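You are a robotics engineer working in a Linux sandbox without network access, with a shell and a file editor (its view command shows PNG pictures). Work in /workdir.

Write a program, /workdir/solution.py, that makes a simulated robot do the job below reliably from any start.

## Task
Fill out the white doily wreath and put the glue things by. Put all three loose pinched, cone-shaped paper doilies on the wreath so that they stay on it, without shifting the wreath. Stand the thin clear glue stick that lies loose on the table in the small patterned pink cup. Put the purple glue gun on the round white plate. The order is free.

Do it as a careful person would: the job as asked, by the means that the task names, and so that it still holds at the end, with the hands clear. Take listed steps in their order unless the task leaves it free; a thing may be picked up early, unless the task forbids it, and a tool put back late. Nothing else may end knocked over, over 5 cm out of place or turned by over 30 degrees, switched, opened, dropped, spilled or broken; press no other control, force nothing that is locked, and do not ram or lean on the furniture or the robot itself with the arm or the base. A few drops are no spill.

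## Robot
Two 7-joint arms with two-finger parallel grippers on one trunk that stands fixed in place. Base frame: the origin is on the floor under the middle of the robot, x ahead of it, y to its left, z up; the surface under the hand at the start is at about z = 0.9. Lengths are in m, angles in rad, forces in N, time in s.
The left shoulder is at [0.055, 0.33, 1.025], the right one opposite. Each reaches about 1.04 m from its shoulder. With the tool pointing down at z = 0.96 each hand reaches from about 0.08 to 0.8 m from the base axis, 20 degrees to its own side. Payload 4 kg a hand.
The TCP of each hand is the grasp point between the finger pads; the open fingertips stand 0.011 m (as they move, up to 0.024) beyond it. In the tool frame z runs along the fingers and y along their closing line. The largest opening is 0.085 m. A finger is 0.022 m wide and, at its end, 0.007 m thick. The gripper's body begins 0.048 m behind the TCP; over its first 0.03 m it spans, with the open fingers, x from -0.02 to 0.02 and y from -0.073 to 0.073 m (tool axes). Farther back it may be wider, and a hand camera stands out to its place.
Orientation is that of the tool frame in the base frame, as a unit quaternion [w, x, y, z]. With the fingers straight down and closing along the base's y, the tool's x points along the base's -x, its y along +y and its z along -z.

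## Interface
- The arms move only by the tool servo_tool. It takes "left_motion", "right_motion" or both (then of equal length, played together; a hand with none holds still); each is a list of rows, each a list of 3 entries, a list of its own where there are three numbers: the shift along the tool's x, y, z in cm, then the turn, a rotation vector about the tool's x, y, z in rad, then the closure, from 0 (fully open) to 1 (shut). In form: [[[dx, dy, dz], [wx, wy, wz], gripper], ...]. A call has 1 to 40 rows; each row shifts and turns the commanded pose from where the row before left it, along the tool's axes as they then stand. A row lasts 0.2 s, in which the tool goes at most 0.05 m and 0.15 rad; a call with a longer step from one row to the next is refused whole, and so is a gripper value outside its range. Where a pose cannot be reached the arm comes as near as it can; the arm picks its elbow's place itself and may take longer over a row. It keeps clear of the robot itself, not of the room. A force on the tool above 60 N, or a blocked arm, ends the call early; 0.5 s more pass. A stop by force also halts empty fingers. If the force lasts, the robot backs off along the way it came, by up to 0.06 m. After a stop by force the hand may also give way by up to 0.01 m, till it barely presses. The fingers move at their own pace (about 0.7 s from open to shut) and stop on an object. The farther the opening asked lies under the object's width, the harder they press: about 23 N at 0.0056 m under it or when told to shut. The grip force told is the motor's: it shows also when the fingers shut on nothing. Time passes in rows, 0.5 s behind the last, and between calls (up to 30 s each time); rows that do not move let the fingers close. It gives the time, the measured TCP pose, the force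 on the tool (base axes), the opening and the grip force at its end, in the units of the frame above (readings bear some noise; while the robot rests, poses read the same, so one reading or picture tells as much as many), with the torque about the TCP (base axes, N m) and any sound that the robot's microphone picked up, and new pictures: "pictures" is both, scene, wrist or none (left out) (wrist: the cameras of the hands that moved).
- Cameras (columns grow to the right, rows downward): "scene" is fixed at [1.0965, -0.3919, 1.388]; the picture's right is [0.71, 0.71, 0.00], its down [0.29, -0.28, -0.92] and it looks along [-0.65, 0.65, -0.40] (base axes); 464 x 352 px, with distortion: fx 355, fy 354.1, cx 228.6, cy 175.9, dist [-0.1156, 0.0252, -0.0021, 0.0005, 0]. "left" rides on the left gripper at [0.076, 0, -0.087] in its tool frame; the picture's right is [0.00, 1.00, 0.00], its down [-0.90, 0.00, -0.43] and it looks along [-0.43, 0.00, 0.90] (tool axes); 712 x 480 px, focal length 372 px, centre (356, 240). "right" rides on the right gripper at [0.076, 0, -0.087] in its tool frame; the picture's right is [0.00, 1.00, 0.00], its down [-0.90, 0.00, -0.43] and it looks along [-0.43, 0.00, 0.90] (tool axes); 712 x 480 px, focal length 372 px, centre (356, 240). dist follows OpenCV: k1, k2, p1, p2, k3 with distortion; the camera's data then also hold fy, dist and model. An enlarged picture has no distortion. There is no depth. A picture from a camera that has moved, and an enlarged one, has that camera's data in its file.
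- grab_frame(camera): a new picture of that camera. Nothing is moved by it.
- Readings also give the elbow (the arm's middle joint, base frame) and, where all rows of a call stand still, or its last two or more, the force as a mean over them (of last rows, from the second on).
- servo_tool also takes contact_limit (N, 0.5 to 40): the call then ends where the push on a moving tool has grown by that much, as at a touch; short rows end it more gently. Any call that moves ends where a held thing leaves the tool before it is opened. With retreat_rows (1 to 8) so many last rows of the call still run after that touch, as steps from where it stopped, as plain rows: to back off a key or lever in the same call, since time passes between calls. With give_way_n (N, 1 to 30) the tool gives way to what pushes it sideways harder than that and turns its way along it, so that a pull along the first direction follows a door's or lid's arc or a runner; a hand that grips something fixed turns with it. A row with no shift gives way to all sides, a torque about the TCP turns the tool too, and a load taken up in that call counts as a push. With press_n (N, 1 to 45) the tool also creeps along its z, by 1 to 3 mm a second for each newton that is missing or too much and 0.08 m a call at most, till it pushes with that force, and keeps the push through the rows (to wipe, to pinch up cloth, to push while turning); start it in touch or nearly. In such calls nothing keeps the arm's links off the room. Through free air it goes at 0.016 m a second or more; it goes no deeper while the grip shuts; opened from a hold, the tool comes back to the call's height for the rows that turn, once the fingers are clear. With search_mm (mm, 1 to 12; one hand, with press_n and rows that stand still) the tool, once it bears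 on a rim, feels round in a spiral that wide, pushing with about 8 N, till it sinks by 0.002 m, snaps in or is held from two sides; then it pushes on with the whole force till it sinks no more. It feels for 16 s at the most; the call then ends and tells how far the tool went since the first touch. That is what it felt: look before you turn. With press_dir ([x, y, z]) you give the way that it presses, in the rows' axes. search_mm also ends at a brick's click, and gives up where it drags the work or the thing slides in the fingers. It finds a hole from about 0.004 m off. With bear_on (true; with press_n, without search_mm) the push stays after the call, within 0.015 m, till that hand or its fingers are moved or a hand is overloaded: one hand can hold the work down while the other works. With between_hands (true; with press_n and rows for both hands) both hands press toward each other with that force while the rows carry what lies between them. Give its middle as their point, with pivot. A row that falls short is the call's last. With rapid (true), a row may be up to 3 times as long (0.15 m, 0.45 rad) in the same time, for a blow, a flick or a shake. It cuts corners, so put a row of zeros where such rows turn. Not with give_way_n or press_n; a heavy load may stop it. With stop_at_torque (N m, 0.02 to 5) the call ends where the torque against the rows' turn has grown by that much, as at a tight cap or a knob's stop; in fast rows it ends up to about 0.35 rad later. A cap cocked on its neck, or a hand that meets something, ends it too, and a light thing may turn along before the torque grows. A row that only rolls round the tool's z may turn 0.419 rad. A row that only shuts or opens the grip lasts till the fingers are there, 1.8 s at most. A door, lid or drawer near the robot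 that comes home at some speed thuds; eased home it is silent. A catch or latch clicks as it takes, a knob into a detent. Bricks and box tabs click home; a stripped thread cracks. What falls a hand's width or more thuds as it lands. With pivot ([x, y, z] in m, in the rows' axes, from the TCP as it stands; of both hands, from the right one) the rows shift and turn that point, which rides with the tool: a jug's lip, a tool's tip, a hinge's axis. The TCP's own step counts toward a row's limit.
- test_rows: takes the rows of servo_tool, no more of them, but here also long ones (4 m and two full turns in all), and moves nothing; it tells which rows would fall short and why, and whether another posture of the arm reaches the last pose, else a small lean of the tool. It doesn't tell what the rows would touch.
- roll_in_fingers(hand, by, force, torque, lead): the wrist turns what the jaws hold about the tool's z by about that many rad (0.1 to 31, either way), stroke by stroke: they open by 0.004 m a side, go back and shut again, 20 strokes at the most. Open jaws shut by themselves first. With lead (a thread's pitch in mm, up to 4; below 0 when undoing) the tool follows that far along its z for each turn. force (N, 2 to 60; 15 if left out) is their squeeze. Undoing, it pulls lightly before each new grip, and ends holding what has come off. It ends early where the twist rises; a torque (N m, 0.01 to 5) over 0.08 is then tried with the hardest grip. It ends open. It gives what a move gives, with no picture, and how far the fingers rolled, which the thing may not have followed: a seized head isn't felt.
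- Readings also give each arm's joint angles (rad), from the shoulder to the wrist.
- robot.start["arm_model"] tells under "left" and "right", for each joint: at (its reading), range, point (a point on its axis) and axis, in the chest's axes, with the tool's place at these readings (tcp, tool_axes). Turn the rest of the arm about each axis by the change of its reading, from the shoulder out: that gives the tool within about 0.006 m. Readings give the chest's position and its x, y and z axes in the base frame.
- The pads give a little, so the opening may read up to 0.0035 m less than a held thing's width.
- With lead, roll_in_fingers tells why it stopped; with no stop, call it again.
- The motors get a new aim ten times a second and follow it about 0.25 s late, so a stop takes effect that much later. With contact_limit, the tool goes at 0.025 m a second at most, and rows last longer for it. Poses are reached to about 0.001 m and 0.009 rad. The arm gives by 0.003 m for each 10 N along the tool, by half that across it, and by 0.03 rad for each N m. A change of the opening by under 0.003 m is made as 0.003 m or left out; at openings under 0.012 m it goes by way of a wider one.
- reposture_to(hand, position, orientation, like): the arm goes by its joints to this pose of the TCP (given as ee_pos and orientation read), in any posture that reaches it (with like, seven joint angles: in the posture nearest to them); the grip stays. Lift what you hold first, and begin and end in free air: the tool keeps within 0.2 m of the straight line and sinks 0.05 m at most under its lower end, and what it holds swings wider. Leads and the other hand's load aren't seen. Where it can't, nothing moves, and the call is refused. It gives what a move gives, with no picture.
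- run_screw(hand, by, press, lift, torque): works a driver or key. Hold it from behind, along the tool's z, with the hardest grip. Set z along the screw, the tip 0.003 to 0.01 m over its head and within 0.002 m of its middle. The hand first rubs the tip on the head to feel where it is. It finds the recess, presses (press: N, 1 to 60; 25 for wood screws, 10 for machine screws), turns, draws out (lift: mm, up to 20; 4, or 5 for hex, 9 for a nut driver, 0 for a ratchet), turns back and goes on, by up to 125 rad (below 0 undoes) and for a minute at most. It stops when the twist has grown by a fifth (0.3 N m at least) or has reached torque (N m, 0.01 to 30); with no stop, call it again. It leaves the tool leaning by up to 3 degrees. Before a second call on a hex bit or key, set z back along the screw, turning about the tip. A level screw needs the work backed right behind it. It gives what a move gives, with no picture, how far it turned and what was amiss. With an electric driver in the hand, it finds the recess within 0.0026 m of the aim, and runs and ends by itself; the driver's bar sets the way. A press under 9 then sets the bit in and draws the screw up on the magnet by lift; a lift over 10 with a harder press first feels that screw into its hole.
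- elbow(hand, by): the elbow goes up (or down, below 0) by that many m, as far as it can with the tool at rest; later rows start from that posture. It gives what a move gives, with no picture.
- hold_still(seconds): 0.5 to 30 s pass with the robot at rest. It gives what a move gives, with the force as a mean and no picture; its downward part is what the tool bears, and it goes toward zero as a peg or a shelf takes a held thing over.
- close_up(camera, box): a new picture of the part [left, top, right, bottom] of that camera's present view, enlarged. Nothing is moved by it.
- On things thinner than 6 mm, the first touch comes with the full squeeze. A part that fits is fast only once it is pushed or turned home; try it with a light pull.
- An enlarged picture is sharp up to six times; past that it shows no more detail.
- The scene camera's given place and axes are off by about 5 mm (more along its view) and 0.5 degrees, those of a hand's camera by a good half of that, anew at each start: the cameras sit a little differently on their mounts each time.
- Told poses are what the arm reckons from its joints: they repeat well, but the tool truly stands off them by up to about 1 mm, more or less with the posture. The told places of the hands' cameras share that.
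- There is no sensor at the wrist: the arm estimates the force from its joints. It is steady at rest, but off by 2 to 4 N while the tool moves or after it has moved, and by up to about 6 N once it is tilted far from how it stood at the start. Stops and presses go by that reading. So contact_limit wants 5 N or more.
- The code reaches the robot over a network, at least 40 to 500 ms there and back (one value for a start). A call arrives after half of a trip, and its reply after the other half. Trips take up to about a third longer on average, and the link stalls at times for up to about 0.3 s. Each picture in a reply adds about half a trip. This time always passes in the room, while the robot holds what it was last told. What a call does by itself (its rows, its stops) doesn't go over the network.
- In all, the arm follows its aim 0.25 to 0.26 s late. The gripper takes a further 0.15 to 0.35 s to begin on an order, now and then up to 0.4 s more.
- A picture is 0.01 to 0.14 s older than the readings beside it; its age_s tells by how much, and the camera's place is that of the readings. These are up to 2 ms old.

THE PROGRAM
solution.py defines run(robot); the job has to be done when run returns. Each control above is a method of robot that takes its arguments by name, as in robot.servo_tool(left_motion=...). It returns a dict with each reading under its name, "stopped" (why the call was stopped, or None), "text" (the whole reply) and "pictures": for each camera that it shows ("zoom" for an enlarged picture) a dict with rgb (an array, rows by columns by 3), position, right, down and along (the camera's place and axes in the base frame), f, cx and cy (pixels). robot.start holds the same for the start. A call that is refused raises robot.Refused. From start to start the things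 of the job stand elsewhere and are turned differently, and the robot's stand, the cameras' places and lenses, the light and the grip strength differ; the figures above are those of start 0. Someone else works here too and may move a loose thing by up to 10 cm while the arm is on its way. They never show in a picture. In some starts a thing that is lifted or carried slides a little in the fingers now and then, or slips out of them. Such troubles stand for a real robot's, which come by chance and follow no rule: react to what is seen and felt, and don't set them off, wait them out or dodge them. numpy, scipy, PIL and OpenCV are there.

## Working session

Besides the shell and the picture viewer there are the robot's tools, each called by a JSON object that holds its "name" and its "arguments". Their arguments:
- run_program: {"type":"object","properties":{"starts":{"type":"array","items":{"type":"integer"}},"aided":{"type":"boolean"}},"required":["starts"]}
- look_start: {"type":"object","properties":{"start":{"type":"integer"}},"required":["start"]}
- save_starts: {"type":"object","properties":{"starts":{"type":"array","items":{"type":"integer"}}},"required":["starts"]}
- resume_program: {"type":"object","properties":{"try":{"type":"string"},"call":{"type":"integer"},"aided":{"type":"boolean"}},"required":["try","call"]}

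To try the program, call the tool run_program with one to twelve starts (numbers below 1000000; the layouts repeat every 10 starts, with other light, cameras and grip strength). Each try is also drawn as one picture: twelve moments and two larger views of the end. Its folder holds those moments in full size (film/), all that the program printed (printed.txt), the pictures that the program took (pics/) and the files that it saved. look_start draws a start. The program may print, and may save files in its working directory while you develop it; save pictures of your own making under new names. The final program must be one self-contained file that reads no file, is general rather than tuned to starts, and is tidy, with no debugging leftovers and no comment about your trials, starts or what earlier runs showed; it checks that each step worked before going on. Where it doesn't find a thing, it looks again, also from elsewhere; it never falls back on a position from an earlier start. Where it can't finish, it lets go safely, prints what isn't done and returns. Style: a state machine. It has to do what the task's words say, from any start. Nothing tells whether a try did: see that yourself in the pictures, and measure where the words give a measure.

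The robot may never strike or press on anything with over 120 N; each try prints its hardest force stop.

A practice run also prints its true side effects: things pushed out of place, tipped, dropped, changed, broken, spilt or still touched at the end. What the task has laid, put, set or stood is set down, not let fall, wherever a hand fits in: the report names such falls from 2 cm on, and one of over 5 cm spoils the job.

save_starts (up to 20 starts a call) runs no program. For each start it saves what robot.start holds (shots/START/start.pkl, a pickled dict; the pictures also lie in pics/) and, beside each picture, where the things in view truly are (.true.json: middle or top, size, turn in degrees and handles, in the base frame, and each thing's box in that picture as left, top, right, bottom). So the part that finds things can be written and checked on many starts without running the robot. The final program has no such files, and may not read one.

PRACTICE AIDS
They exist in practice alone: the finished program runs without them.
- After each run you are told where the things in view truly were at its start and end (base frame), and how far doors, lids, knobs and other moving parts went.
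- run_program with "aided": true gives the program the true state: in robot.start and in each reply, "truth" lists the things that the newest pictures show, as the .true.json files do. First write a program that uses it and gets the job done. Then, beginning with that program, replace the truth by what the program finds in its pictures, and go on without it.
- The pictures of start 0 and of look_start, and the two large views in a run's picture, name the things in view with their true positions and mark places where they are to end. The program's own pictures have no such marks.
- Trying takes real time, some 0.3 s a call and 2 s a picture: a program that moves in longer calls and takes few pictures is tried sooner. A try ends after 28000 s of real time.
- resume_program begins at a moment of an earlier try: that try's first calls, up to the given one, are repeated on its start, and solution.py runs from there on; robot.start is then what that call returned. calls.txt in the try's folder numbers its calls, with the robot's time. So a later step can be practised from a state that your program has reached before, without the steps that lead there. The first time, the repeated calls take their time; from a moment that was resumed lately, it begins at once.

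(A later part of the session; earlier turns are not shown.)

View /workdir/tmp/m.png

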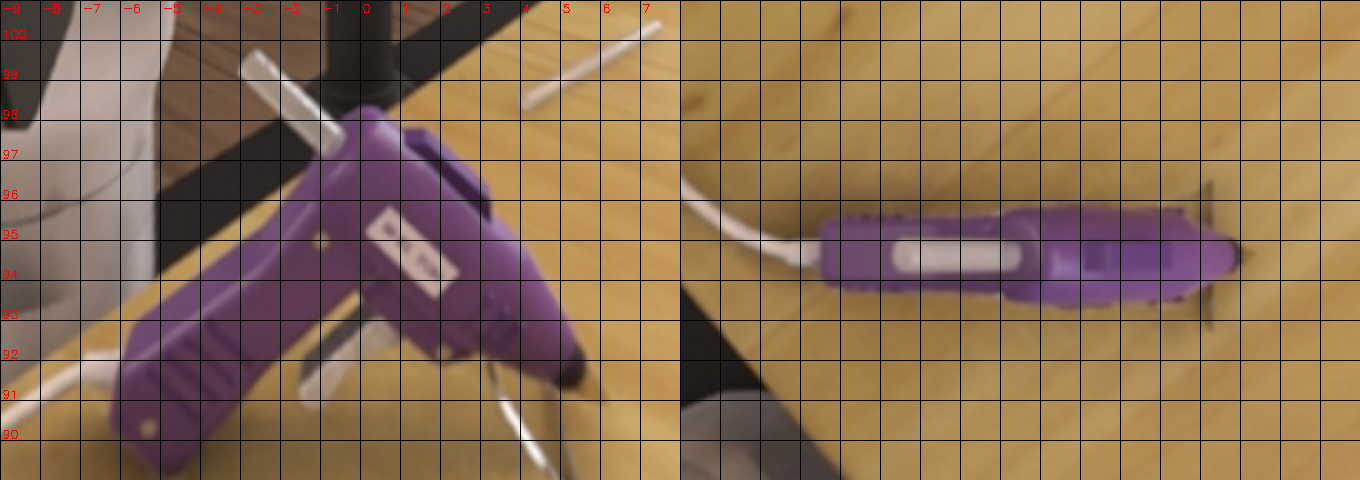

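```bash
cd /workdir; ls; ls src dev runs; wc -l src/*; cat src/a_core.py
```

```text
dev
pics
runs
shots
solution.py
src
start0
tmp
dev:
base.py
e1.py
e2.py
mont.py
t.py
vis.py

runs:
002_start0
003_start0
004_start0
005_start0
006_start1
006_start3
006_start9

src:
a_core.py
b_vision.py
  295 src/a_core.py
  132 src/b_vision.py
  427 total
"""Doilies onto the wreath, the loose glue stick into the cup, the glue gun onto the plate.

The left hand does the work and scans the table by stereo with its own camera; the right hand
stands aside and lends its camera when the stick goes into the cup.  Metres, radians, base frame.
"""
from collections import Counter
from types import SimpleNamespace

import cv2
import numpy as np
from scipy import ndimage
from scipy.spatial import cKDTree

UP = np.array([0.0, 0.0, 1.0])

# The hand, in its tool frame.
MAX_OPENING = 0.085
FINGERTIP = 0.024
HALF_PAD = 0.011
WRIST = 0.31
CAMERA = np.array([0.076, 0.0, -0.087])
CAMERA_AXIS = np.array([-0.43, 0.0, 0.903])

# The things of the job; heights count from the table.
TABLE = 0.9
RING_RADIUS, RING_HEIGHT, WREATH_RADIUS = 0.117, 0.09, 0.215
PLATE_RADIUS, PLATE_HEIGHT = 0.099, 0.02
CUP_RADIUS, CUP_HEIGHT, CUP_FLOOR = 0.023, 0.07, 0.004
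STICK_LENGTH, STICK_RADIUS = 0.102, 0.0035
DOILIES = 3


class Setback(Exception):
    """A step did not work out; the state machine looks again and retries."""


# ---------------------------------------------------------------- geometry

def unit(v):
    return np.asarray(v, float) / np.linalg.norm(v)


def heading(angle):
    return np.array([np.cos(angle), np.sin(angle), 0.0])


def bearing(v):
    return float(np.arctan2(v[1], v[0]))


def at_height(p, z):
    return np.array([p[0], p[1], z])


def apart(a, b):
    """Horizontal distance."""
    return np.linalg.norm(np.asarray(a)[..., :2] - np.asarray(b)[..., :2], axis=-1)


def rotation(vector):
    return cv2.Rodrigues(np.asarray(vector, float))[0]


def rotation_vector(R):
    return cv2.Rodrigues(R)[0].ravel()


def from_quaternion(q):
    w, x, y, z = unit(q)
    return np.array([[1 - 2 * (y * y + z * z), 2 * (x * y - z * w), 2 * (x * z + y * w)],
                     [2 * (x * y + z * w), 1 - 2 * (x * x + z * z), 2 * (y * z - x * w)],
                     [2 * (x * z - y * w), 2 * (y * z + x * w), 1 - 2 * (x * x + y * y)]])


def to_quaternion(R):
    v = rotation_vector(R)
    angle = np.linalg.norm(v)
    return [float(np.cos(angle / 2))] + (v * np.sinc(angle / (2 * np.pi)) / 2).tolist()


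def tool_frame(closing, fingers):
    z = unit(fingers)
    y = unit(closing - z * (closing @ z))
    return np.column_stack([np.cross(y, z), y, z])


def leaning_frame(camera_side, lean):
    """Fingers down, camera toward the bearing camera_side, fingers leant that way by lean."""
    h = heading(camera_side)
    return tool_frame(np.cross(-UP, h), np.sin(lean) * h - np.cos(lean) * UP)


def thin_out(points, cell, least=1):
    """The mean point of each cubic cell that holds at least so many points."""
    if len(points) == 0:
        return points
    keys = np.floor(points / cell).astype(np.int64) @ [1 << 40, 1 << 20, 1]
    _, index, count = np.unique(keys, return_inverse=True, return_counts=True)
    sums = np.column_stack([np.bincount(index, points[:, k]) for k in range(3)])
    return (sums / count[:, None])[count >= least]


def fingertip_reach(opening):
    """How far the fingertips stand beyond the TCP; they swing forward as they shut."""
    return FINGERTIP - 0.0571 + np.sqrt(0.0571 ** 2 - (opening / 2 - 0.005) ** 2)


def hand_boxes(opening):
    """Boxes (low corner, high corner) that enclose the hand: fingers first, then the rest."""
    half, tip = opening / 2, fingertip_reach(opening)
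    span = 0.058 + 0.18 * opening
    side = [([-HALF_PAD, half, tip - 0.02], [HALF_PAD, half + 0.008, tip]),
            ([-HALF_PAD, half, tip - 0.04], [HALF_PAD, half + 0.015, tip - 0.02]),
            ([-0.018, max(half - 0.012, 0.0), -0.048], [0.018, half + 0.034, tip - 0.04])]
    mirror = [([lo[0], -hi[1], lo[2]], [hi[0], -lo[1], hi[2]]) for lo, hi in side]
    rest = [([-0.02, -span, -0.08], [0.02, span, -0.048]),
            ([-0.04, -span, -0.12], [0.04, span, -0.08]),
            ([-0.046, -0.046, -WRIST], [0.046, 0.046, -0.12]),
            ([0.04, -0.03, -0.125], [0.098, 0.03, -0.075])]
    return np.array(side + mirror + rest)


def hand_points(opening, fingertips=True):
    """Points that fill the hand, about 12 mm apart."""
    grids = []
    for k, (lo, hi) in enumerate(hand_boxes(opening)):
        if fingertips or k not in (0, 1, 3, 4):
            axes = [np.linspace(a, b, int(np.ceil((b - a) / 0.012)) + 1) for a, b in zip(lo, hi)]
            grids.append(np.stack(np.meshgrid(*axes), -1).reshape(-1, 3))
    return np.vstack(grids)


# ---------------------------------------------------------------- arms

class Kinematics:
    """Joint model of one arm, solved for its elbow-up posture."""

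    def __init__(self, start, hand):
        model = start["arm_model"][hand]
        origin, axes = np.array(start["chest position"]), np.array(start["chest axes"])
        self.zero, self.range = np.array(model["at"]), np.array(model["range"])
        self.points = np.array(model["point"]) @ axes + origin
        self.axes = np.array([unit(a) for a in model["axis"]]) @ axes
        self.tcp = np.array(model["tcp"]) @ axes + origin
        self.frame = (np.array(model["tool_axes"]) @ axes).T
        self.shoulder = self.points[1]

    def forward(self, q):
        R, t, axes, points = np.eye(3), np.zeros(3), [], []
        for axis, point, angle in zip(self.axes, self.points, q - self.zero):
            axes.append(R @ axis)
            points.append(R @ point + t)
            R = R @ rotation(axis * angle)
            t = points[-1] - R @ point
        return R @ self.tcp + t, R @ self.frame, np.array(axes), np.array(points)

    def solve(self, p, R):
        """Joint angles for a pose, and their least distance from a joint's end (<0: no reach)."""
        wrist = p - WRIST * R[:, 2] - self.shoulder
        q = np.array([bearing(wrist) * self.axes[0, 2], 0.3, 0, 1.3, 0, 1.5, 0])
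        _, R0, axes, _ = self.forward(q)
        roll = R0.T @ R[:, 0]
        q[6] = bearing(roll) * np.sign(axes[6] @ R0[:, 2])
        if not 0.235 < np.linalg.norm(wrist) < 0.725:
            return q, -1.0
        for _ in range(30):
            p1, R1, axes, points = self.forward(q)
            error = np.r_[p - p1, rotation_vector(R @ R1.T)]
            if np.abs(error).max() < 5e-4:
                return q, float(min((q - self.range[:, 0]).min(), (self.range[:, 1] - q).min()))
            J = np.vstack([np.cross(axes, p1 - points).T, axes.T])
            J[:, 2] = 0
            step = J.T @ np.linalg.solve(J @ J.T + 3e-4 * np.eye(6), error)
            q = np.clip(q + step * min(1, 0.5 / np.abs(step).max()), *self.range.T)
        return q, -1.0

    def ease(self, *poses):
        """How far all these poses stay from the joints' ends and the trunk, as an angle."""
        least = 0.5
        for p, R in poses:
            for point in (p - WRIST * R[:, 2], p + R @ CAMERA):
                if apart(point, [-0.05, 0.0]) < 0.16:
                    return -1.0
            q, margin = self.solve(p, R)
            least = min(least, margin, abs(q[5]) - 0.15)
            if least < 0:
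                break
        return least


class Arm:
    """One arm, moved by poses of its TCP.  Both arms share the newest reply in `link`."""

    def __init__(self, link, hand):
        self.link, self.hand = link, hand
        self.model = Kinematics(link.robot.start, hand)
        self.closure = 0.0

    def read(self, name):
        return self.link.reply[f"{self.hand}_{name}"]

    @property
    def position(self):
        return np.array(self.read("ee_pos"))

    @property
    def frame(self):
        return from_quaternion(self.read("orientation"))

    @property
    def width(self):
        return self.read("grip_width")

    @property
    def stopped(self):
        return self.link.reply.get("stopped")

    def play(self, rows, picture=False, **options):
        for first in range(0, len(rows), 40):
            if picture and first + 40 >= len(rows):
                options["pictures"] = "wrist"
            self.link.reply = self.link.robot.servo_tool(
                **{f"{self.hand}_motion": rows[first:first + 40]}, **options)
            if self.stopped:
                break

    def move(self, *poses, step=0.04, turn=0.13, picture=False, **options):
        """Go through the poses along straight lines; tell whether the last one was reached."""
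        p, R, rows = self.position, self.frame, []
        for p1, R1 in poses:
            spin = rotation_vector(R.T @ R1)
            n = int(np.ceil(max(np.linalg.norm(p1 - p) / step, np.linalg.norm(spin) / turn, 1e-6)))
            for _ in range(n):
                rows.append([(100 * R.T @ (p1 - p) / n).tolist(), (spin / n).tolist(), self.closure])
                R = R @ rotation(spin / n)
            p = p1
        if picture:
            rows.append([[0, 0, 0], [0, 0, 0], self.closure])
        self.play(rows, picture, **options)
        return self.is_at(*poses[-1])

    def is_at(self, p, R):
        return (np.linalg.norm(self.position - p) < 0.006
                and np.linalg.norm(rotation_vector(self.frame.T @ R)) < 0.04)

    def swing(self, start, end):
        """Poses on the straight line between two, turned the way round that the joints allow."""
        (qa, ok_a), (qb, ok_b) = self.model.solve(*start), self.model.solve(*end)
        if min(ok_a, ok_b) < 0:
            return [end]
        n = int(np.abs(qb - qa).max() / 0.5) + 1
        return [(start[0] + (end[0] - start[0]) * k / n, self.model.forward(qa + (qb - qa) * k / n)[1])
                for k in range(1, n)] + [end]

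    def reposture(self, p, R):
        """Go to a pose in free air by the joints, into the elbow-up posture."""
        try:
            self.link.reply = self.link.robot.reposture_to(
                hand=self.hand, position=p.tolist(), orientation=to_quaternion(R),
                like=self.model.solve(p, R)[0].tolist())
        except self.link.robot.Refused:
            return False
        return self.is_at(p, R)

    def set_opening(self, opening):
        """The opening that the fingers take during the next move."""
        self.closure = float(np.clip(1 - opening / MAX_OPENING, 0, 1))

    def grip(self, opening, picture=False):
        self.set_opening(opening)
        self.play([[[0, 0, 0], [0, 0, 0], self.closure]], picture)

    def picture(self):
        """What the hand's camera sees now."""
        pictures = self.link.reply.get("pictures") or {}
        if self.hand not in pictures:
            pictures = self.link.robot.grab_frame(camera=self.hand)["pictures"]
        return Picture(pictures[self.hand], self.position, self.frame, self.width)

    def viewpoint(self, target, distance):
        """The easiest pose from which the camera looks down on target."""
        best = None
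        for shorter in (0.0, 0.04, 0.08, 0.12):
            for lean in np.radians([25, 15, 35, 5, 45, -5, 55]):
                for veer in (0.0, 0.6, -0.6):
                    R = leaning_frame(bearing(target - self.model.shoulder) + veer, lean)
                    p = target - R @ (CAMERA_AXIS * max(distance - shorter, 0.2) + CAMERA)
                    ease = self.model.ease((p + 0.03 * UP, R))
                    if ease > 0.22:
                        return p, R
                    if best is None or ease > best[0]:
                        best = ease, p, R
        if best[0] < 0:
            raise Setback("no view of that place is in reach")
        return best[1:]
```

```bash
cd /workdir; cat src/b_vision.py; cat dev/e2.py; cat dev/vis.py dev/mont.py
```

```text
# ---------------------------------------------------------------- pictures

class Picture:
    """A hand camera's picture with its geometry and its pixels sorted by colour."""

    def __init__(self, data, tcp, frame, opening):
        self.rgb = np.ascontiguousarray(data["rgb"][..., :3])
        self.position = np.array(data["position"], float)
        u, _, v = np.linalg.svd(np.array([data["right"], data["down"], data["along"]], float))
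        self.R = u @ v
        self.K = np.array([[data["f"], 0, data["cx"] - 0.5], [0, data["f"], data["cy"] - 0.5], [0, 0, 1]])
        self.size = self.rgb.shape[1::-1]
        self.valid = ~self.own_fingers(tcp, frame, opening)
        self.grey = cv2.cvtColor(self.rgb, cv2.COLOR_RGB2GRAY).astype(np.float32)
        self.sort_colours()

    def own_fingers(self, tcp, frame, opening):
        mask = np.zeros(self.rgb.shape[:2], np.uint8)
        for lo, hi in hand_boxes(opening)[:6]:
            corners = np.stack(np.meshgrid(*zip(lo, hi)), -1).reshape(-1, 3)
            outline = self.project(corners @ frame.T + tcp).astype(np.int32)
            cv2.fillConvexPoly(mask, cv2.convexHull(outline), 1)
        return cv2.dilate(mask, disc(16)) > 0

    def sort_colours(self):
        """paleness runs from 0 on the wood to 1 on white; the wood nearby sets its scale."""
        r, g, b = cv2.split(cv2.GaussianBlur(self.rgb.astype(np.float32), (0, 0), 0.9))
        yellow = (g - b) / (g + 8)
        red = (r - g) / (r + 8)
        seen = self.valid & (g > 70)
        high = np.percentile(yellow[seen], 90) if seen.any() else 0.4
        wood = (seen & (yellow > max(0.5 * high, 0.17))).astype(np.float32)
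        smooth = lambda a: cv2.blur(cv2.blur(a, (61, 61)), (61, 61))
        level = (smooth(yellow * wood) + 0.01 * max(high, 0.3)) / (smooth(wood) + 0.01)
        self.paleness = np.clip((level - yellow) / (0.8 * level), 0, 1)
        self.purple = self.valid & (b - g > 0.16 * b + 6) & (r - g > 0.1 * r + 4)
        self.pink = self.valid & ~self.purple & (red > 0.17) & (red > 1.2 * yellow) & (r > 90)
        self.wood = self.valid & (self.paleness < 0.5)
        self.pale = self.valid & ~self.wood & ~self.purple & ~self.pink
        self.blue = b

    def project(self, points):
        q = (np.asarray(points) - self.position) @ self.R.T @ self.K.T
        return q[..., :2] / np.maximum(q[..., 2:], 1e-3)

    def lift(self, u, v, z):
        """The points at height z that the pixels (u, v) show."""
        rays = np.stack([u, v, np.ones_like(u)], -1) @ np.linalg.inv(self.K).T @ self.R
        return self.position + rays * ((z - self.position[2]) / np.minimum(rays[..., 2], -1e-3))[..., None]

    def sample(self, layer, points):
        """The values of a layer where the points show; 0 outside the picture."""
        u, v = np.round(self.project(points)).astype(int).T
        inside = (u >= 0) & (u < self.size[0]) & (v >= 0) & (v < self.size[1])
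        return layer[v * inside, u * inside] * inside

    def homography(self, origin, across, down):
        """From the coordinates of a plane to pixels."""
        return self.K @ self.R @ np.column_stack([across, down, origin - self.position])


def disc(radius):
    return cv2.getStructuringElement(cv2.MORPH_ELLIPSE, (2 * int(radius) + 1,) * 2)


class Chart:
    """A square patch of a plane, level unless told otherwise, on which pictures are laid out to scale."""

    def __init__(self, centre, half, cell, across=(1, 0, 0), down=(0, 1, 0)):
        self.n, self.cell = 2 * int(half / cell) + 1, cell
        self.across, self.down = np.multiply(across, cell), np.multiply(down, cell)
        self.origin = centre - (self.n // 2) * (self.across + self.down)

    def lay(self, picture, layer):
        H = picture.homography(self.origin, self.across, self.down)
        return cv2.warpPerspective(layer.astype(np.float32), H, (self.n, self.n),
                                   flags=cv2.INTER_LINEAR | cv2.WARP_INVERSE_MAP)

    def points(self, rows, columns):
        return self.origin + np.multiply.outer(columns, self.across) + np.multiply.outer(rows, self.down)

    def ring(self, inner, outer):
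        """A kernel that averages between two radii."""
        k = int(outer / self.cell) + 1
        r = np.hypot(*np.mgrid[-k:k + 1, -k:k + 1]) * self.cell
        kernel = ((r >= inner) & (r <= outer)).astype(np.float32)
        return kernel / kernel.sum()

    def average(self, layer, seen, inner, outer):
        """Round each cell, the mean of layer between two radii, and the share of that in view."""
        kernel = self.ring(inner, outer)
        share = cv2.filter2D(seen, -1, kernel, borderType=cv2.BORDER_CONSTANT)
        total = cv2.filter2D(layer * seen, -1, kernel, borderType=cv2.BORDER_CONSTANT)
        return total / np.maximum(share, 0.02), share

    def peak(self, score):
        row, column = np.unravel_index(np.argmax(score), score.shape)
        return self.points(row, column), float(score[row, column])


def heights_by_stereo(reference, others):
    """The height of what each pixel shows, by a sweep of level planes, and whether it is sure."""
    above = reference.position[2] - TABLE
    baseline = max(np.linalg.norm(o.position - reference.position) for o in others)
    step = 0.6 / (reference.K[0, 0] * baseline)
    nearness = np.arange(1 / (above + 0.12), 1 / max(above - 0.2, 0.1), step)
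    box = lambda a: cv2.blur(a, (7, 7))
    level = lambda p, z: p.homography(z * UP, [1, 0, 0], [0, 1, 0])
    a = reference.grey - 128
    mean_a = box(a)
    spread_a = box(a * a) - mean_a ** 2 + 3
    scores = np.empty((len(nearness),) + a.shape, np.float32)
    for k, z in enumerate(reference.position[2] - 1 / nearness):
        to_plane, total = np.linalg.inv(level(reference, z)), 0
        for other in others:
            b = cv2.warpPerspective(other.grey, level(other, z) @ to_plane, reference.size,
                                    flags=cv2.INTER_LINEAR | cv2.WARP_INVERSE_MAP) - 128
            mean_b = box(b)
            match = (box(a * b) - mean_a * mean_b) / np.sqrt(spread_a * (box(b * b) - mean_b ** 2 + 3))
            total = total + np.maximum(match, 0.1)
        scores[k] = cv2.blur(total / len(others), (3, 3))
    best = scores.argmax(0)
    inner = np.clip(best, 1, len(nearness) - 2)
    before, top, after = (np.take_along_axis(scores, (inner + d)[None], 0)[0] for d in (-1, 0, 1))
    shift = np.clip(0.5 * (after - before) / np.maximum(2 * top - before - after, 1e-4), -0.5, 0.5)
    z = reference.position[2] - 1 / (nearness[0] + step * (inner + shift))
    sure = reference.valid & (best == inner) & (top > 0.66)
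    levels = np.where(sure, inner * 2, -8).astype(np.int16)
    cv2.filterSpeckles(levels, -8, 60, 3)
    return z, levels > 0

def run(robot):
    np.set_printoptions(precision=4, suppress=True, linewidth=200)
    link = SimpleNamespace(robot=robot, reply=robot.start)
    L, Rr = Arm(link, 'left'), Arm(link, 'right')
    d = np.radians
    known = {}
    def T(name):
        for t in link.reply.get('truth', []): known[t['name']] = t
        return known.get(name)
    def log(tag, *names):
        print(tag, 't', link.reply['t'], L.position, 'w', L.width, 'F', L.read('contact_force'), np.round(L.read('joint angles'), 2), (L.stopped or '')[:60])
        for n in names: print('     ', n, {k: v for k, v in (T(n) or {}).items() if k in ('centre', 'yaw', 'tilt', 'foot_top_z', 'now', 'corners')})
    def go(p, R, **k):
        ok = L.move(*L.swing((L.position, L.frame), (p, R)), **k)
        if not ok: print('SHORT', p, L.position, link.reply['text'][-400:])
        T('')
    def scan(t, dist, b=0.035):
        p, R = L.viewpoint(np.array(t), dist)
        go(p, R, picture=True); log('scan')
        go(p + b * R[:, 1], R, picture=True)
        go(p + b * unit(at_height(R[:, 0], 0)), R, picture=True)
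    T('')
    print(Rr.reposture(np.array([0.36, -0.42, 1.22]), leaning_frame(d(30), d(25))))
    print(L.reposture(*L.viewpoint(np.array([0.56, 0.22, 0.9]), 0.45)))
    scan([0.58, 0.22, 0.9], 0.45)
    scan([0.25, 0.17, 0.9], 0.45)
    s = T('glue stick'); c = np.array(s['centre']); cup = np.array(T('small cup')['centre'])
    scan(c, 0.27)
    u = heading(d(s['yaw']))
    R = leaning_frame(d(s['yaw']) - np.pi, 0); g = c + 0.02 * u
    L.set_opening(0.03)
    go(at_height(g, 1.02), R, picture=True)
    L.move((at_height(g, 0.94), R)); L.move((at_height(g, 0.918), R), step=0.002, contact_limit=5); log('touch')
    L.move((L.position + 0.001 * UP, R)); L.grip(0, picture=True); log('grip', 'glue stick')
    z = L.position[2]
    c2 = c + [0.075, 0.055, 0]; u2 = heading(d(-130)); R2 = leaning_frame(d(-130), 0); g2 = c2 - 0.02 * u2
    L.move((at_height(g, z + 0.015), R), (at_height(g2, z + 0.015), R2), (at_height(g2, z + 0.001), R2), step=0.02, picture=True); log('relaid', 'glue stick')
    L.grip(0.016); L.grip(0.03)
    L.move((at_height(g2, 1.05), R2), picture=True); log('up', 'glue stick')
    s = T('glue stick'); c = np.array(s['centre']); u = heading(d(s['yaw'])); u *= np.sign(u @ u2)
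    R = leaning_frame(bearing(u), d(45)); G = at_height(c - (0.051 - 0.015) * u, 0.9)
    corner = np.array([-HALF_PAD, 0, FINGERTIP]); p = G - R @ corner
    print('ease', L.model.ease((p, R)))
    go(p + 0.1 * UP, R, picture=True)
    L.move((p + 0.015 * UP, R)); L.move((p - 0.006 * UP, R), step=0.002, contact_limit=5); log('touch'); print(p)
    L.move((L.position + 0.001 * UP, R)); L.grip(0, picture=True); log('grip', 'glue stick')
    tip = R.T @ (at_height(c + 0.051 * u, 0.9035) - L.position)
    L.move((L.position + 0.13 * UP, R), step=0.02, picture=True); log('lift', 'glue stick')
    Ri = leaning_frame(d(35), d(-45))
    over = at_height(cup, 0.99) - Ri @ tip
    print('ease', L.model.ease((over, Ri)))
    Ro = leaning_frame(d(125) - np.pi, d(-20)); po = at_height(cup, 0.99) - Ro @ (CAMERA + 0.37 * CAMERA_AXIS)
    print('observer', po, Rr.model.solve(po, Ro), Rr.move(*Rr.swing((Rr.position, Rr.frame), (po, Ro)), picture=True))
    go(over + 0.02 * UP, Ri, picture=True, step=0.025); log('over', 'glue stick')
    L.move((over, Ri), picture=True); robot.grab_frame(camera='right')
    L.move((over - (0.99 - 0.906) * UP, Ri), step=0.005, contact_limit=5, picture=True); log('in', 'glue stick', 'small cup'); robot.grab_frame(camera='right')
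    L.grip(0.022, picture=True); log('open', 'glue stick', 'small cup')
    L.move((L.position - 0.06 * Ri[:, 2], Ri), (L.position - 0.06 * Ri[:, 2] + 0.08 * UP, Ri), step=0.02, picture=True); log('away', 'glue stick', 'small cup'); robot.grab_frame(camera='right')
    L.set_opening(0.085)
    scan(cup, 0.27)
    gun = T('hot glue gun'); c = np.array(gun['centre']); e = heading(d(gun['yaw'])); plate = np.array(T('side plate')['centre'])
    scan(c, 0.27)
    R = leaning_frame(bearing(e), 0); g = at_height(c + 0.005 * e, 0.962)
    L.set_opening(0.06)
    go(g + 0.09 * UP, R, picture=True)
    L.move((g, R), step=0.005, contact_limit=6); L.grip(0, picture=True); log('gun grip', 'hot glue gun', 'glue gun trigger')
    t = at_height(plate + 0.005 * e, 0.962)
    L.move((g + 0.04 * UP, R), (t + 0.04 * UP, R), step=0.02, picture=True); log('gun over', 'hot glue gun', 'glue gun cord')
    L.move((t, R), step=0.002, contact_limit=5, picture=True); log('gun down', 'hot glue gun', 'side plate')
    L.grip(0.06, picture=True); log('gun open', 'hot glue gun')
    L.move((t + 0.12 * UP, R), step=0.02, picture=True); log('gun away', 'hot glue gun', 'side plate')
    L.set_opening(0.085)
    scan(plate, 0.3); log('end', 'hot glue gun', 'side plate', 'glue gun cord')
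import json, numpy as np, cv2, time
np.set_printoptions(precision=4, suppress=True, linewidth=160)
def load(path):
    d=json.load(open(path+'.json'))
    p={k:(np.array(v) if isinstance(v,list) else v) for k,v in d.items()}
    p['rgb']=cv2.imread(path+'.png')[:,:,::-1].copy()
    return p
def Rc(p):
    R=np.array([p['right'],p['down'],p['along']]); u,s,v=np.linalg.svd(R); return u@v
def K(p): return np.array([[p['f'],0,p['cx']-0.5],[0,p['f'],p['cy']-0.5],[0,0,1]])
def Hz(p,z):
    R=Rc(p); return K(p)@np.c_[R[:,0],R[:,1],R@(np.array([0,0,z])-p['position'])]
def proj(p,X):
    c=(np.asarray(X)-p['position'])@Rc(p).T@K(p).T; return c[...,:2]/c[...,2:]
def back(p,uv,z):
    uv=np.asarray(uv,float); d=np.concatenate([uv,np.ones(uv.shape[:-1]+(1,))],-1)@np.linalg.inv(K(p)).T@Rc(p)
    return p['position']+d*((np.asarray(z)-p['position'][2])/d[...,2])[...,None]
def sweep(ref,others,zs,win=7):
    g=lambda p: cv2.cvtColor(p['rgb'],cv2.COLOR_RGB2GRAY).astype(np.float32)
    A=g(ref); bl=lambda x: cv2.blur(x,(win,win)); mA=bl(A); vA=bl(A*A)-mA*mA
    S=[]; G=[g(o) for o in others]
    for z in zs:
        s=0
        for o,B0 in zip(others,G):
            B=cv2.warpPerspective(B0,Hz(o,z)@np.linalg.inv(Hz(ref,z)),A.shape[::-1],flags=cv2.INTER_LINEAR|cv2.WARP_INVERSE_MAP)
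            mB=bl(B); s=s+np.maximum((bl(A*B)-mA*mB)/np.sqrt((vA+2)*(bl(B*B)-mB*mB+2)),0.2)
        S.append(cv2.blur(s/len(others),(3,3)))
    S=np.array(S); return zs[S.argmax(0)],S.max(0)
def cmap(Z,lo,hi): return cv2.applyColorMap(np.clip((Z-lo)/(hi-lo)*255,0,255).astype(np.uint8),cv2.COLORMAP_TURBO)
def plot3(X,c,half=0.075,size=300,azs=(0,45,90,135),extra=None,z0=None):
    ims=[]; s=size/2/half; z0=0.895 if z0 is None else z0
    col=cmap(X[:,2][None],z0,z0+0.1)[0]
    def draw(f,depth):
        im=np.full((size,size,3),255,np.uint8); a,b=f(X); o=np.argsort(depth)
        u=np.clip((a*s+size/2).astype(int),0,size-1); v=np.clip((size/2-b*s).astype(int),0,size-1)
        im[v[o],u[o]]=col[o]
        if extra is not None:
            for L in extra:
                a,b=f(np.array(L)); cv2.polylines(im,[np.c_[a*s+size/2,size/2-b*s].astype(np.int32)],False,(0,0,0),1)
        for k in range(-7,8): im[int(size/2+k*0.01*s)%size,:4]=0; im[:4,int(size/2+k*0.01*s)%size]=0
        im[:,0]=0; im[0]=0
        return im
    ims.append(draw(lambda X:(X[:,0]-c[0],X[:,1]-c[1]),X[:,2]))
    for az in azs:
        e=np.array([np.cos(np.radians(az)),np.sin(np.radians(az))])
        ims.append(draw(lambda X:((X[:,:2]-c[:2])@e,X[:,2]-z0-half+0.01),(X[:,:2]-c[:2])@[e[1],-e[0]]))
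    return np.hstack(ims)
import sys, cv2, numpy as np
def mont(files, out, cols, scale=1.0, labels=True):
    ims=[]
    for f in files:
        im=cv2.imread(f)
        if scale!=1: im=cv2.resize(im,None,fx=scale,fy=scale,interpolation=cv2.INTER_AREA if scale<1 else cv2.INTER_CUBIC)
        if labels:
            cv2.putText(im,f[-32:],(3,12),0,0.4,(0,0,0),3);cv2.putText(im,f[-32:],(3,12),0,0.4,(255,255,255),1)
        ims.append(im)
    h=max(i.shape[0] for i in ims); w=max(i.shape[1] for i in ims)
    rows=(len(ims)+cols-1)//cols
    M=np.zeros((rows*h,cols*w,3),np.uint8)
    for k,i in enumerate(ims):
        M[k//cols*h:k//cols*h+i.shape[0],k%cols*w:k%cols*w+i.shape[1]]=i
    cv2.imwrite(out,M)
if __name__=='__main__':
    mont(sys.argv[4:],sys.argv[1],int(sys.argv[2]),float(sys.argv[3]))
```

```bash
cd /workdir; for s in 1 3 9; do ls runs/006_start$s/pics/*.png | xargs -n1 basename | tr '\n' ' '; echo; done; cat runs/006_start9/calls.txt | cut -c1-150; cat runs/006_start9/printed.txt | cut -c1-220; cat runs/006_start9/pics/003_left.json
```

```text
000_left.png 000_right.png 000_scene.png 004_left.png 005_left.png 006_left.png 007_left.png 009_left.png 010_left.png 011_left.png 012_left.png 014_left.png 015_left.png 020_left.png 021_left.png 025_left.png 026_left.png 031_left.png 032_left.png 034_right.png 035_left.png 037_left.png 038_right.png 039_left.png 041_right.png 042_left.png 043_left.png 044_right.png 045_left.png 047_left.png 048_left.png 049_left.png 051_left.png 052_left.png 053_left.png 056_left.png 058_left.png 059_left.png 061_left.png 062_left.png 063_left.png 064_left.png 066_left.png 
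000_left.png 000_right.png 000_scene.png 004_left.png 005_left.png 006_left.png 007_left.png 009_left.png 010_left.png 011_left.png 012_left.png 014_left.png 015_left.png 020_left.png 022_left.png 026_left.png 027_left.png 032_left.png 033_left.png 035_right.png 036_left.png 038_left.png 039_right.png 040_left.png 042_right.png 043_left.png 044_left.png 045_right.png 046_left.png 048_left.png 049_left.png 050_left.png 052_left.png 053_left.png 054_left.png 057_left.png 059_left.png 060_left.png 062_left.png 063_left.png 064_left.png 065_left.png 067_left.png 
000_left.png 000_right.png 000_scene.png 004_left.png 005_left.png 006_left.png 007_left.png 009_left.png 010_left.png 011_left.png 012_left.png 014_left.png 015_left.png 020_left.png 022_left.png 026_left.png 027_left.png 032_left.png 034_left.png 035_right.png 037_left.png 039_left.png 040_right.png 041_left.png 043_right.png 044_left.png 045_left.png 046_right.png 047_left.png 049_left.png 050_left.png 051_left.png 053_left.png 054_left.png 055_left.png 058_left.png 060_left.png 061_left.png 063_left.png 064_left.png 065_left.png 067_left.png 068_left.png 
1 4.5 s reposture_to
2 12.9 s reposture_to
3 14.0 s servo_tool
4 15.2 s servo_tool
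5 16.6 s servo_tool
6 19.6 s servo_tool
7 20.8 s servo_tool
8 22.2 s servo_tool
9 24.4 s servo_tool
10 25.6 s servo_tool
11 26.9 s servo_tool
12 29.7 s servo_tool
13 31.1 s servo_tool
14 34.0 s servo_tool
15 34.9 s servo_tool
16 36.4 s servo_tool
17 39.2 s servo_tool
18 41.0 s servo_tool
19 42.7 s servo_tool
20 44.4 s servo_tool
21 47.3 s servo_tool
22 48.7 s servo_tool
23 51.5 s servo_tool
24 52.4 s servo_tool
25 53.9 s servo_tool
26 56.3 s servo_tool
27 60.9 s servo_tool
28 66.7 s servo_tool
29 67.9 s servo_tool
30 68.2 s grab_frame
31 72.5 s servo_tool
32 72.8 s grab_frame
33 74.1 s servo_tool
34 76.7 s servo_tool
35 77.0 s grab_frame
36 80.8 s servo_tool
37 81.9 s servo_tool
38 83.3 s servo_tool
39 86.1 s servo_tool
40 87.2 s servo_tool
41 88.6 s servo_tool
42 91.6 s servo_tool
43 96.1 s servo_tool
44 97.6 s servo_tool
45 102.4 s servo_tool
46 107.3 s servo_tool
47 108.9 s servo_tool
48 111.1 s servo_tool
49 113.3 s servo_tool
50 114.5 s servo_tool
51 115.9 s servo_tool
True
True
scan t 14.0 [0.5527 0.2256 1.2384] w 0.0852 F [-0.3, 1.8, 1.4] [ 0.16  0.16 -0.06  1.16  0.01  1.38 -0.  ] 
scan t 19.6 [0.2273 0.1878 1.238 ] w 0.0852 F [1.6, 2.5, 0.7] [ 0.3  -0.51 -0.11  1.67 -0.17  1.55  0.25] 
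scan t 24.4 [0.2666 0.2379 1.0622] w 0.0852 F [0.8, 1.7, 3.0] [ 0.18 -0.54 -0.08  2.24 -0.13  1.01  0.21] 
touch t 34.0 [0.2904 0.2452 0.923 ] w 0.03 F [0.2, -0.1, 3.3] [ 0.38  0.03  0.03  2.28 -0.    0.83  1.06] stopped in row 11 (left hand): the force on the tool changed
grip t 36.4 [0.2906 0.2453 0.9244] w 0.0 F [0.7, 0.5, 0.8] [0.38 0.03 0.03 2.28 0.   0.83 1.04] 
      glue stick {'centre': [0.376, 0.188, 0.904], 'yaw': 100.0, 'tilt': 107, 'foot_top_z': [0.899, 0.908]}
relaid t 39.2 [0.3821 0.2961 0.9255] w 0.0 F [-0.3, 1.3, 0.6] [ 0.16  0.2   0.07  2.07 -0.02  0.87  2.19] 
      glue stick {'centre': [0.376, 0.188, 0.904], 'yaw': 100.0, 'tilt': 107, 'foot_top_z': [0.899, 0.908]}
up t 44.4 [0.3821 0.2962 1.0499] w 0.03 F [-0.8, 1.0, -0.3] [0.16 0.05 0.06 1.8  0.   1.29 2.17] 
      glue stick {'centre': [0.376, 0.188, 0.904], 'yaw': 100.0, 'tilt': 107, 'foot_top_z': [0.899, 0.908]}
ease 0.2366098712893261
touch t 51.5 [0.3676 0.2329 0.9236] w 0.03 F [2.4, 3.1, 2.0] [-0.19  0.36  0.28  2.3  -1.    1.08  2.63] stopped in row 10 (left hand): the force on the tool changed
[0.3682 0.2325 0.9247]
grip t 53.9 [0.3677 0.233  0.9247] w 0.0068 F [2.2, 3.4, 1.4] [-0.2   0.36  0.28  2.3  -1.    1.09  2.64] 
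      glue stick {'centre': [0.376, 0.188, 0.904], 'yaw': 100.0, 'tilt': 105, 'foot_top_z': [0.899, 0.908]}
lift t 56.3 [0.3678 0.2326 1.0552] w 0.0072 F [1.5, 3.6, -1.2] [-0.15  0.06  0.28  2.08 -0.79  1.34  2.15] 
      glue stick {'centre': [0.373, 0.191, 1.018], 'yaw': 97.0, 'tilt': 98, 'foot_top_z': [0.992, 1.044]}
ease 0.25185961392753997
observer [0.3793 0.0028 1.1938] (array([ 0.5712,  0.3515,  0.    ,  1.0131, -0.3566,  1.7784, -1.6054]), 0.2636628260823646) True
over t 66.7 [0.3033 0.1472 1.1064] w 0.0072 F [1.2, 2.8, -1.7] [ 0.36  0.31  0.31  1.6  -0.56  1.89 -0.64] 
      glue stick {'centre': [0.273, 0.124, 1.066], 'yaw': 40.0, 'tilt': 84, 'foot_top_z': [1.018, 1.113]}
in t 72.5 [0.3035 0.1481 1.0028] w 0.0068 F [-0.3, 2.9, -0.5] [ 0.34  0.43  0.29  1.79 -0.56  1.63 -0.48] 
      glue stick {'centre': [0.27, 0.124, 0.964], 'yaw': 36.0, 'tilt': 85, 'foot_top_z': [0.918, 1.009]}
      small cup {'centre': [0.292, 0.14, 0.938], 'yaw': 1.0, 'tilt': 11, 'foot_top_z': [0.897, 0.978]}
open t 74.1 [0.3035 0.1481 1.003 ] w 0.022 F [-0.1, 2.9, -0.3] [ 0.34  0.43  0.29  1.79 -0.56  1.63 -0.48] 
      glue stick {'centre': [0.283, 0.037, 0.908], 'yaw': -60.0, 'tilt': 165, 'foot_top_z': [0.899, 0.917]}
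      small cup {'centre': [0.286, 0.136, 0.935], 'yaw': 1.0, 'tilt': 0, 'foot_top_z': [0.9, 0.97]}
away t 76.7 [0.3378 0.1733 1.125 ] w 0.022 F [1.2, 3.8, -2.3] [ 0.27  0.37  0.3   1.44 -0.55  2.   -0.61] 
      glue stick {'centre': [0.283, 0.036, 0.904], 'yaw': -60.0, 'tilt': 167, 'foot_top_z': [0.899, 0.908]}
      small cup {'centre': [0.286, 0.136, 0.935], 'yaw': 1.0, 'tilt': 0, 'foot_top_z': [0.9, 0.97]}
scan t 80.8 [0.2629 0.1548 1.0947] w 0.0848 F [2.2, 1.6, 0.9] [ 0.67 -0.42 -0.02  2.1  -0.02  1.04  0.02] 
scan t 86.1 [0.2987 0.4185 1.079 ] w 0.0848 F [0.9, 1.2, 3.4] [ 0.15 -0.5   0.25  2.17  0.25  1.04 -0.33] 
gun grip t 97.6 [0.3315 0.4248 0.9611] w 0.0236 F [1.0, 1.8, 0.8] [ 0.42  0.06  0.82  2.11 -0.06  0.99  1.13] 
      hot glue gun {'centre': [0.328, 0.428, 0.92], 'yaw': -40.0, 'tilt': 44, 'foot_top_z': [0.85, 0.99]}
      glue gun trigger {'centre': [0.323, 0.432, 0.925], 'now': -0.0}
gun over t 102.4 [0.4838 0.1579 1.0008] w 0.0236 F [0.1, 1.4, -1.5] [ 0.78  0.43  0.59  1.53 -0.24  1.27  0.54] 
      hot glue gun {'centre': [0.48, 0.161, 0.96], 'yaw': -40.0, 'tilt': 44, 'foot_top_z': [0.89, 1.031]}
      glue gun cord {'centre': [0.482, 0.454, 0.814], 'corners': [[0.413, 0.61, 0.853], [0.396, 0.604, 0.899], [0.425, 0.207, 0.96], [0.701, 0.336, 0.739]]}
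gun down t 107.3 [0.4845 0.1583 0.9673] w 0.0236 F [-0.1, 1.4, 2.1] [ 0.77  0.46  0.57  1.59 -0.26  1.17  0.56] stopped in row 20 (left hand): the force on the tool changed
      hot glue gun {'centre': [0.48, 0.162, 0.927], 'yaw': -40.0, 'tilt': 44, 'foot_top_z': [0.857, 0.997]}
      side plate {'centre': [0.48, 0.161, 0.91], 'yaw': -1.0, 'tilt': 0, 'foot_top_z': [0.9, 0.92]}
gun open t 108.9 [0.4845 0.1583 0.9673] w 0.0608 F [0.1, 1.0, 1.6] [ 0.77  0.46  0.57  1.59 -0.26  1.18  0.56] 
      hot glue gun {'centre': [0.48, 0.162, 0.926], 'yaw': -40.0, 'tilt': 44, 'foot_top_z': [0.856, 0.997]}
gun away t 111.1 [0.4826 0.1583 1.0821] w 0.0608 F [-0.2, -0.3, -0.4] [ 0.76  0.37  0.57  1.34 -0.2   1.49  0.5 ] 
      hot glue gun {'centre': [0.48, 0.162, 0.926], 'yaw': -40.0, 'tilt': 44, 'foot_top_z': [0.856, 0.997]}
      side plate {'centre': [0.48, 0.161, 0.91], 'yaw': -1.0, 'tilt': 0, 'foot_top_z': [0.9, 0.92]}
scan t 113.3 [0.4521 0.171  1.0991] w 0.0852 F [1.2, 1.6, 1.0] [ 0.96 -0.06  0.55  1.83  0.05  0.92 -0.04] 
end t 115.9 [0.4862 0.1595 1.0984] w 0.0852 F [0.4, 1.6, 0.2] [ 0.9   0.04  0.56  1.75 -0.05  0.92  0.06] 
      hot glue gun {'centre': [0.48, 0.162, 0.926], 'yaw': -40.0, 'tilt': 44, 'foot_top_z': [0.856, 0.997]}
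      side plate {'centre': [0.48, 0.161, 0.91], 'yaw': -1.0, 'tilt': 0, 'foot_top_z': [0.9, 0.92]}
      glue gun cord {'centre': [0.482, 0.453, 0.807], 'corners': [[0.41, 0.605, 0.861], [0.394, 0.601, 0.902], [0.426, 0.208, 0.926], [0.701, 0.336, 0.739]]}cat: runs/006_start9/pics/003_left.json: No such file or directory
```

View /workdir/start0/pics/000_scene.png

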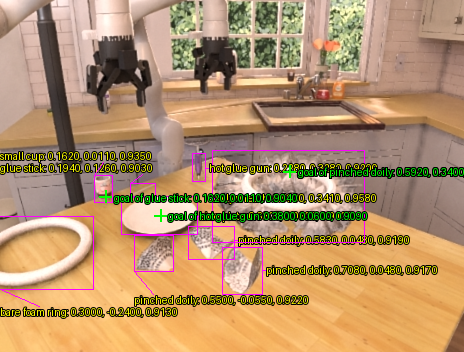

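```bash
cd /workdir; P=runs/006_start9/pics; python3 dev/mont.py tmp/m.png 3 0.75 $P/004_left.png $P/007_left.png $P/011_left.png $P/015_left.png $P/020_left.png $P/027_left.png $P/032_left.png $P/034_left.png $P/035_right.png $P/037_left.png $P/040_right.png $P/043_right.png; cat $P/004_left.json
```

```text
{"position": [0.5843, 0.2188, 1.3489], "right": [-0.2055, -0.9786, 0.0039], "down": [-0.9786, 0.2055, 0.0053], "along": [-0.006, -0.0028, -1.0], "f": 372.5, "cx": 356.0, "cy": 240.0, "age_s": 0.038}
```

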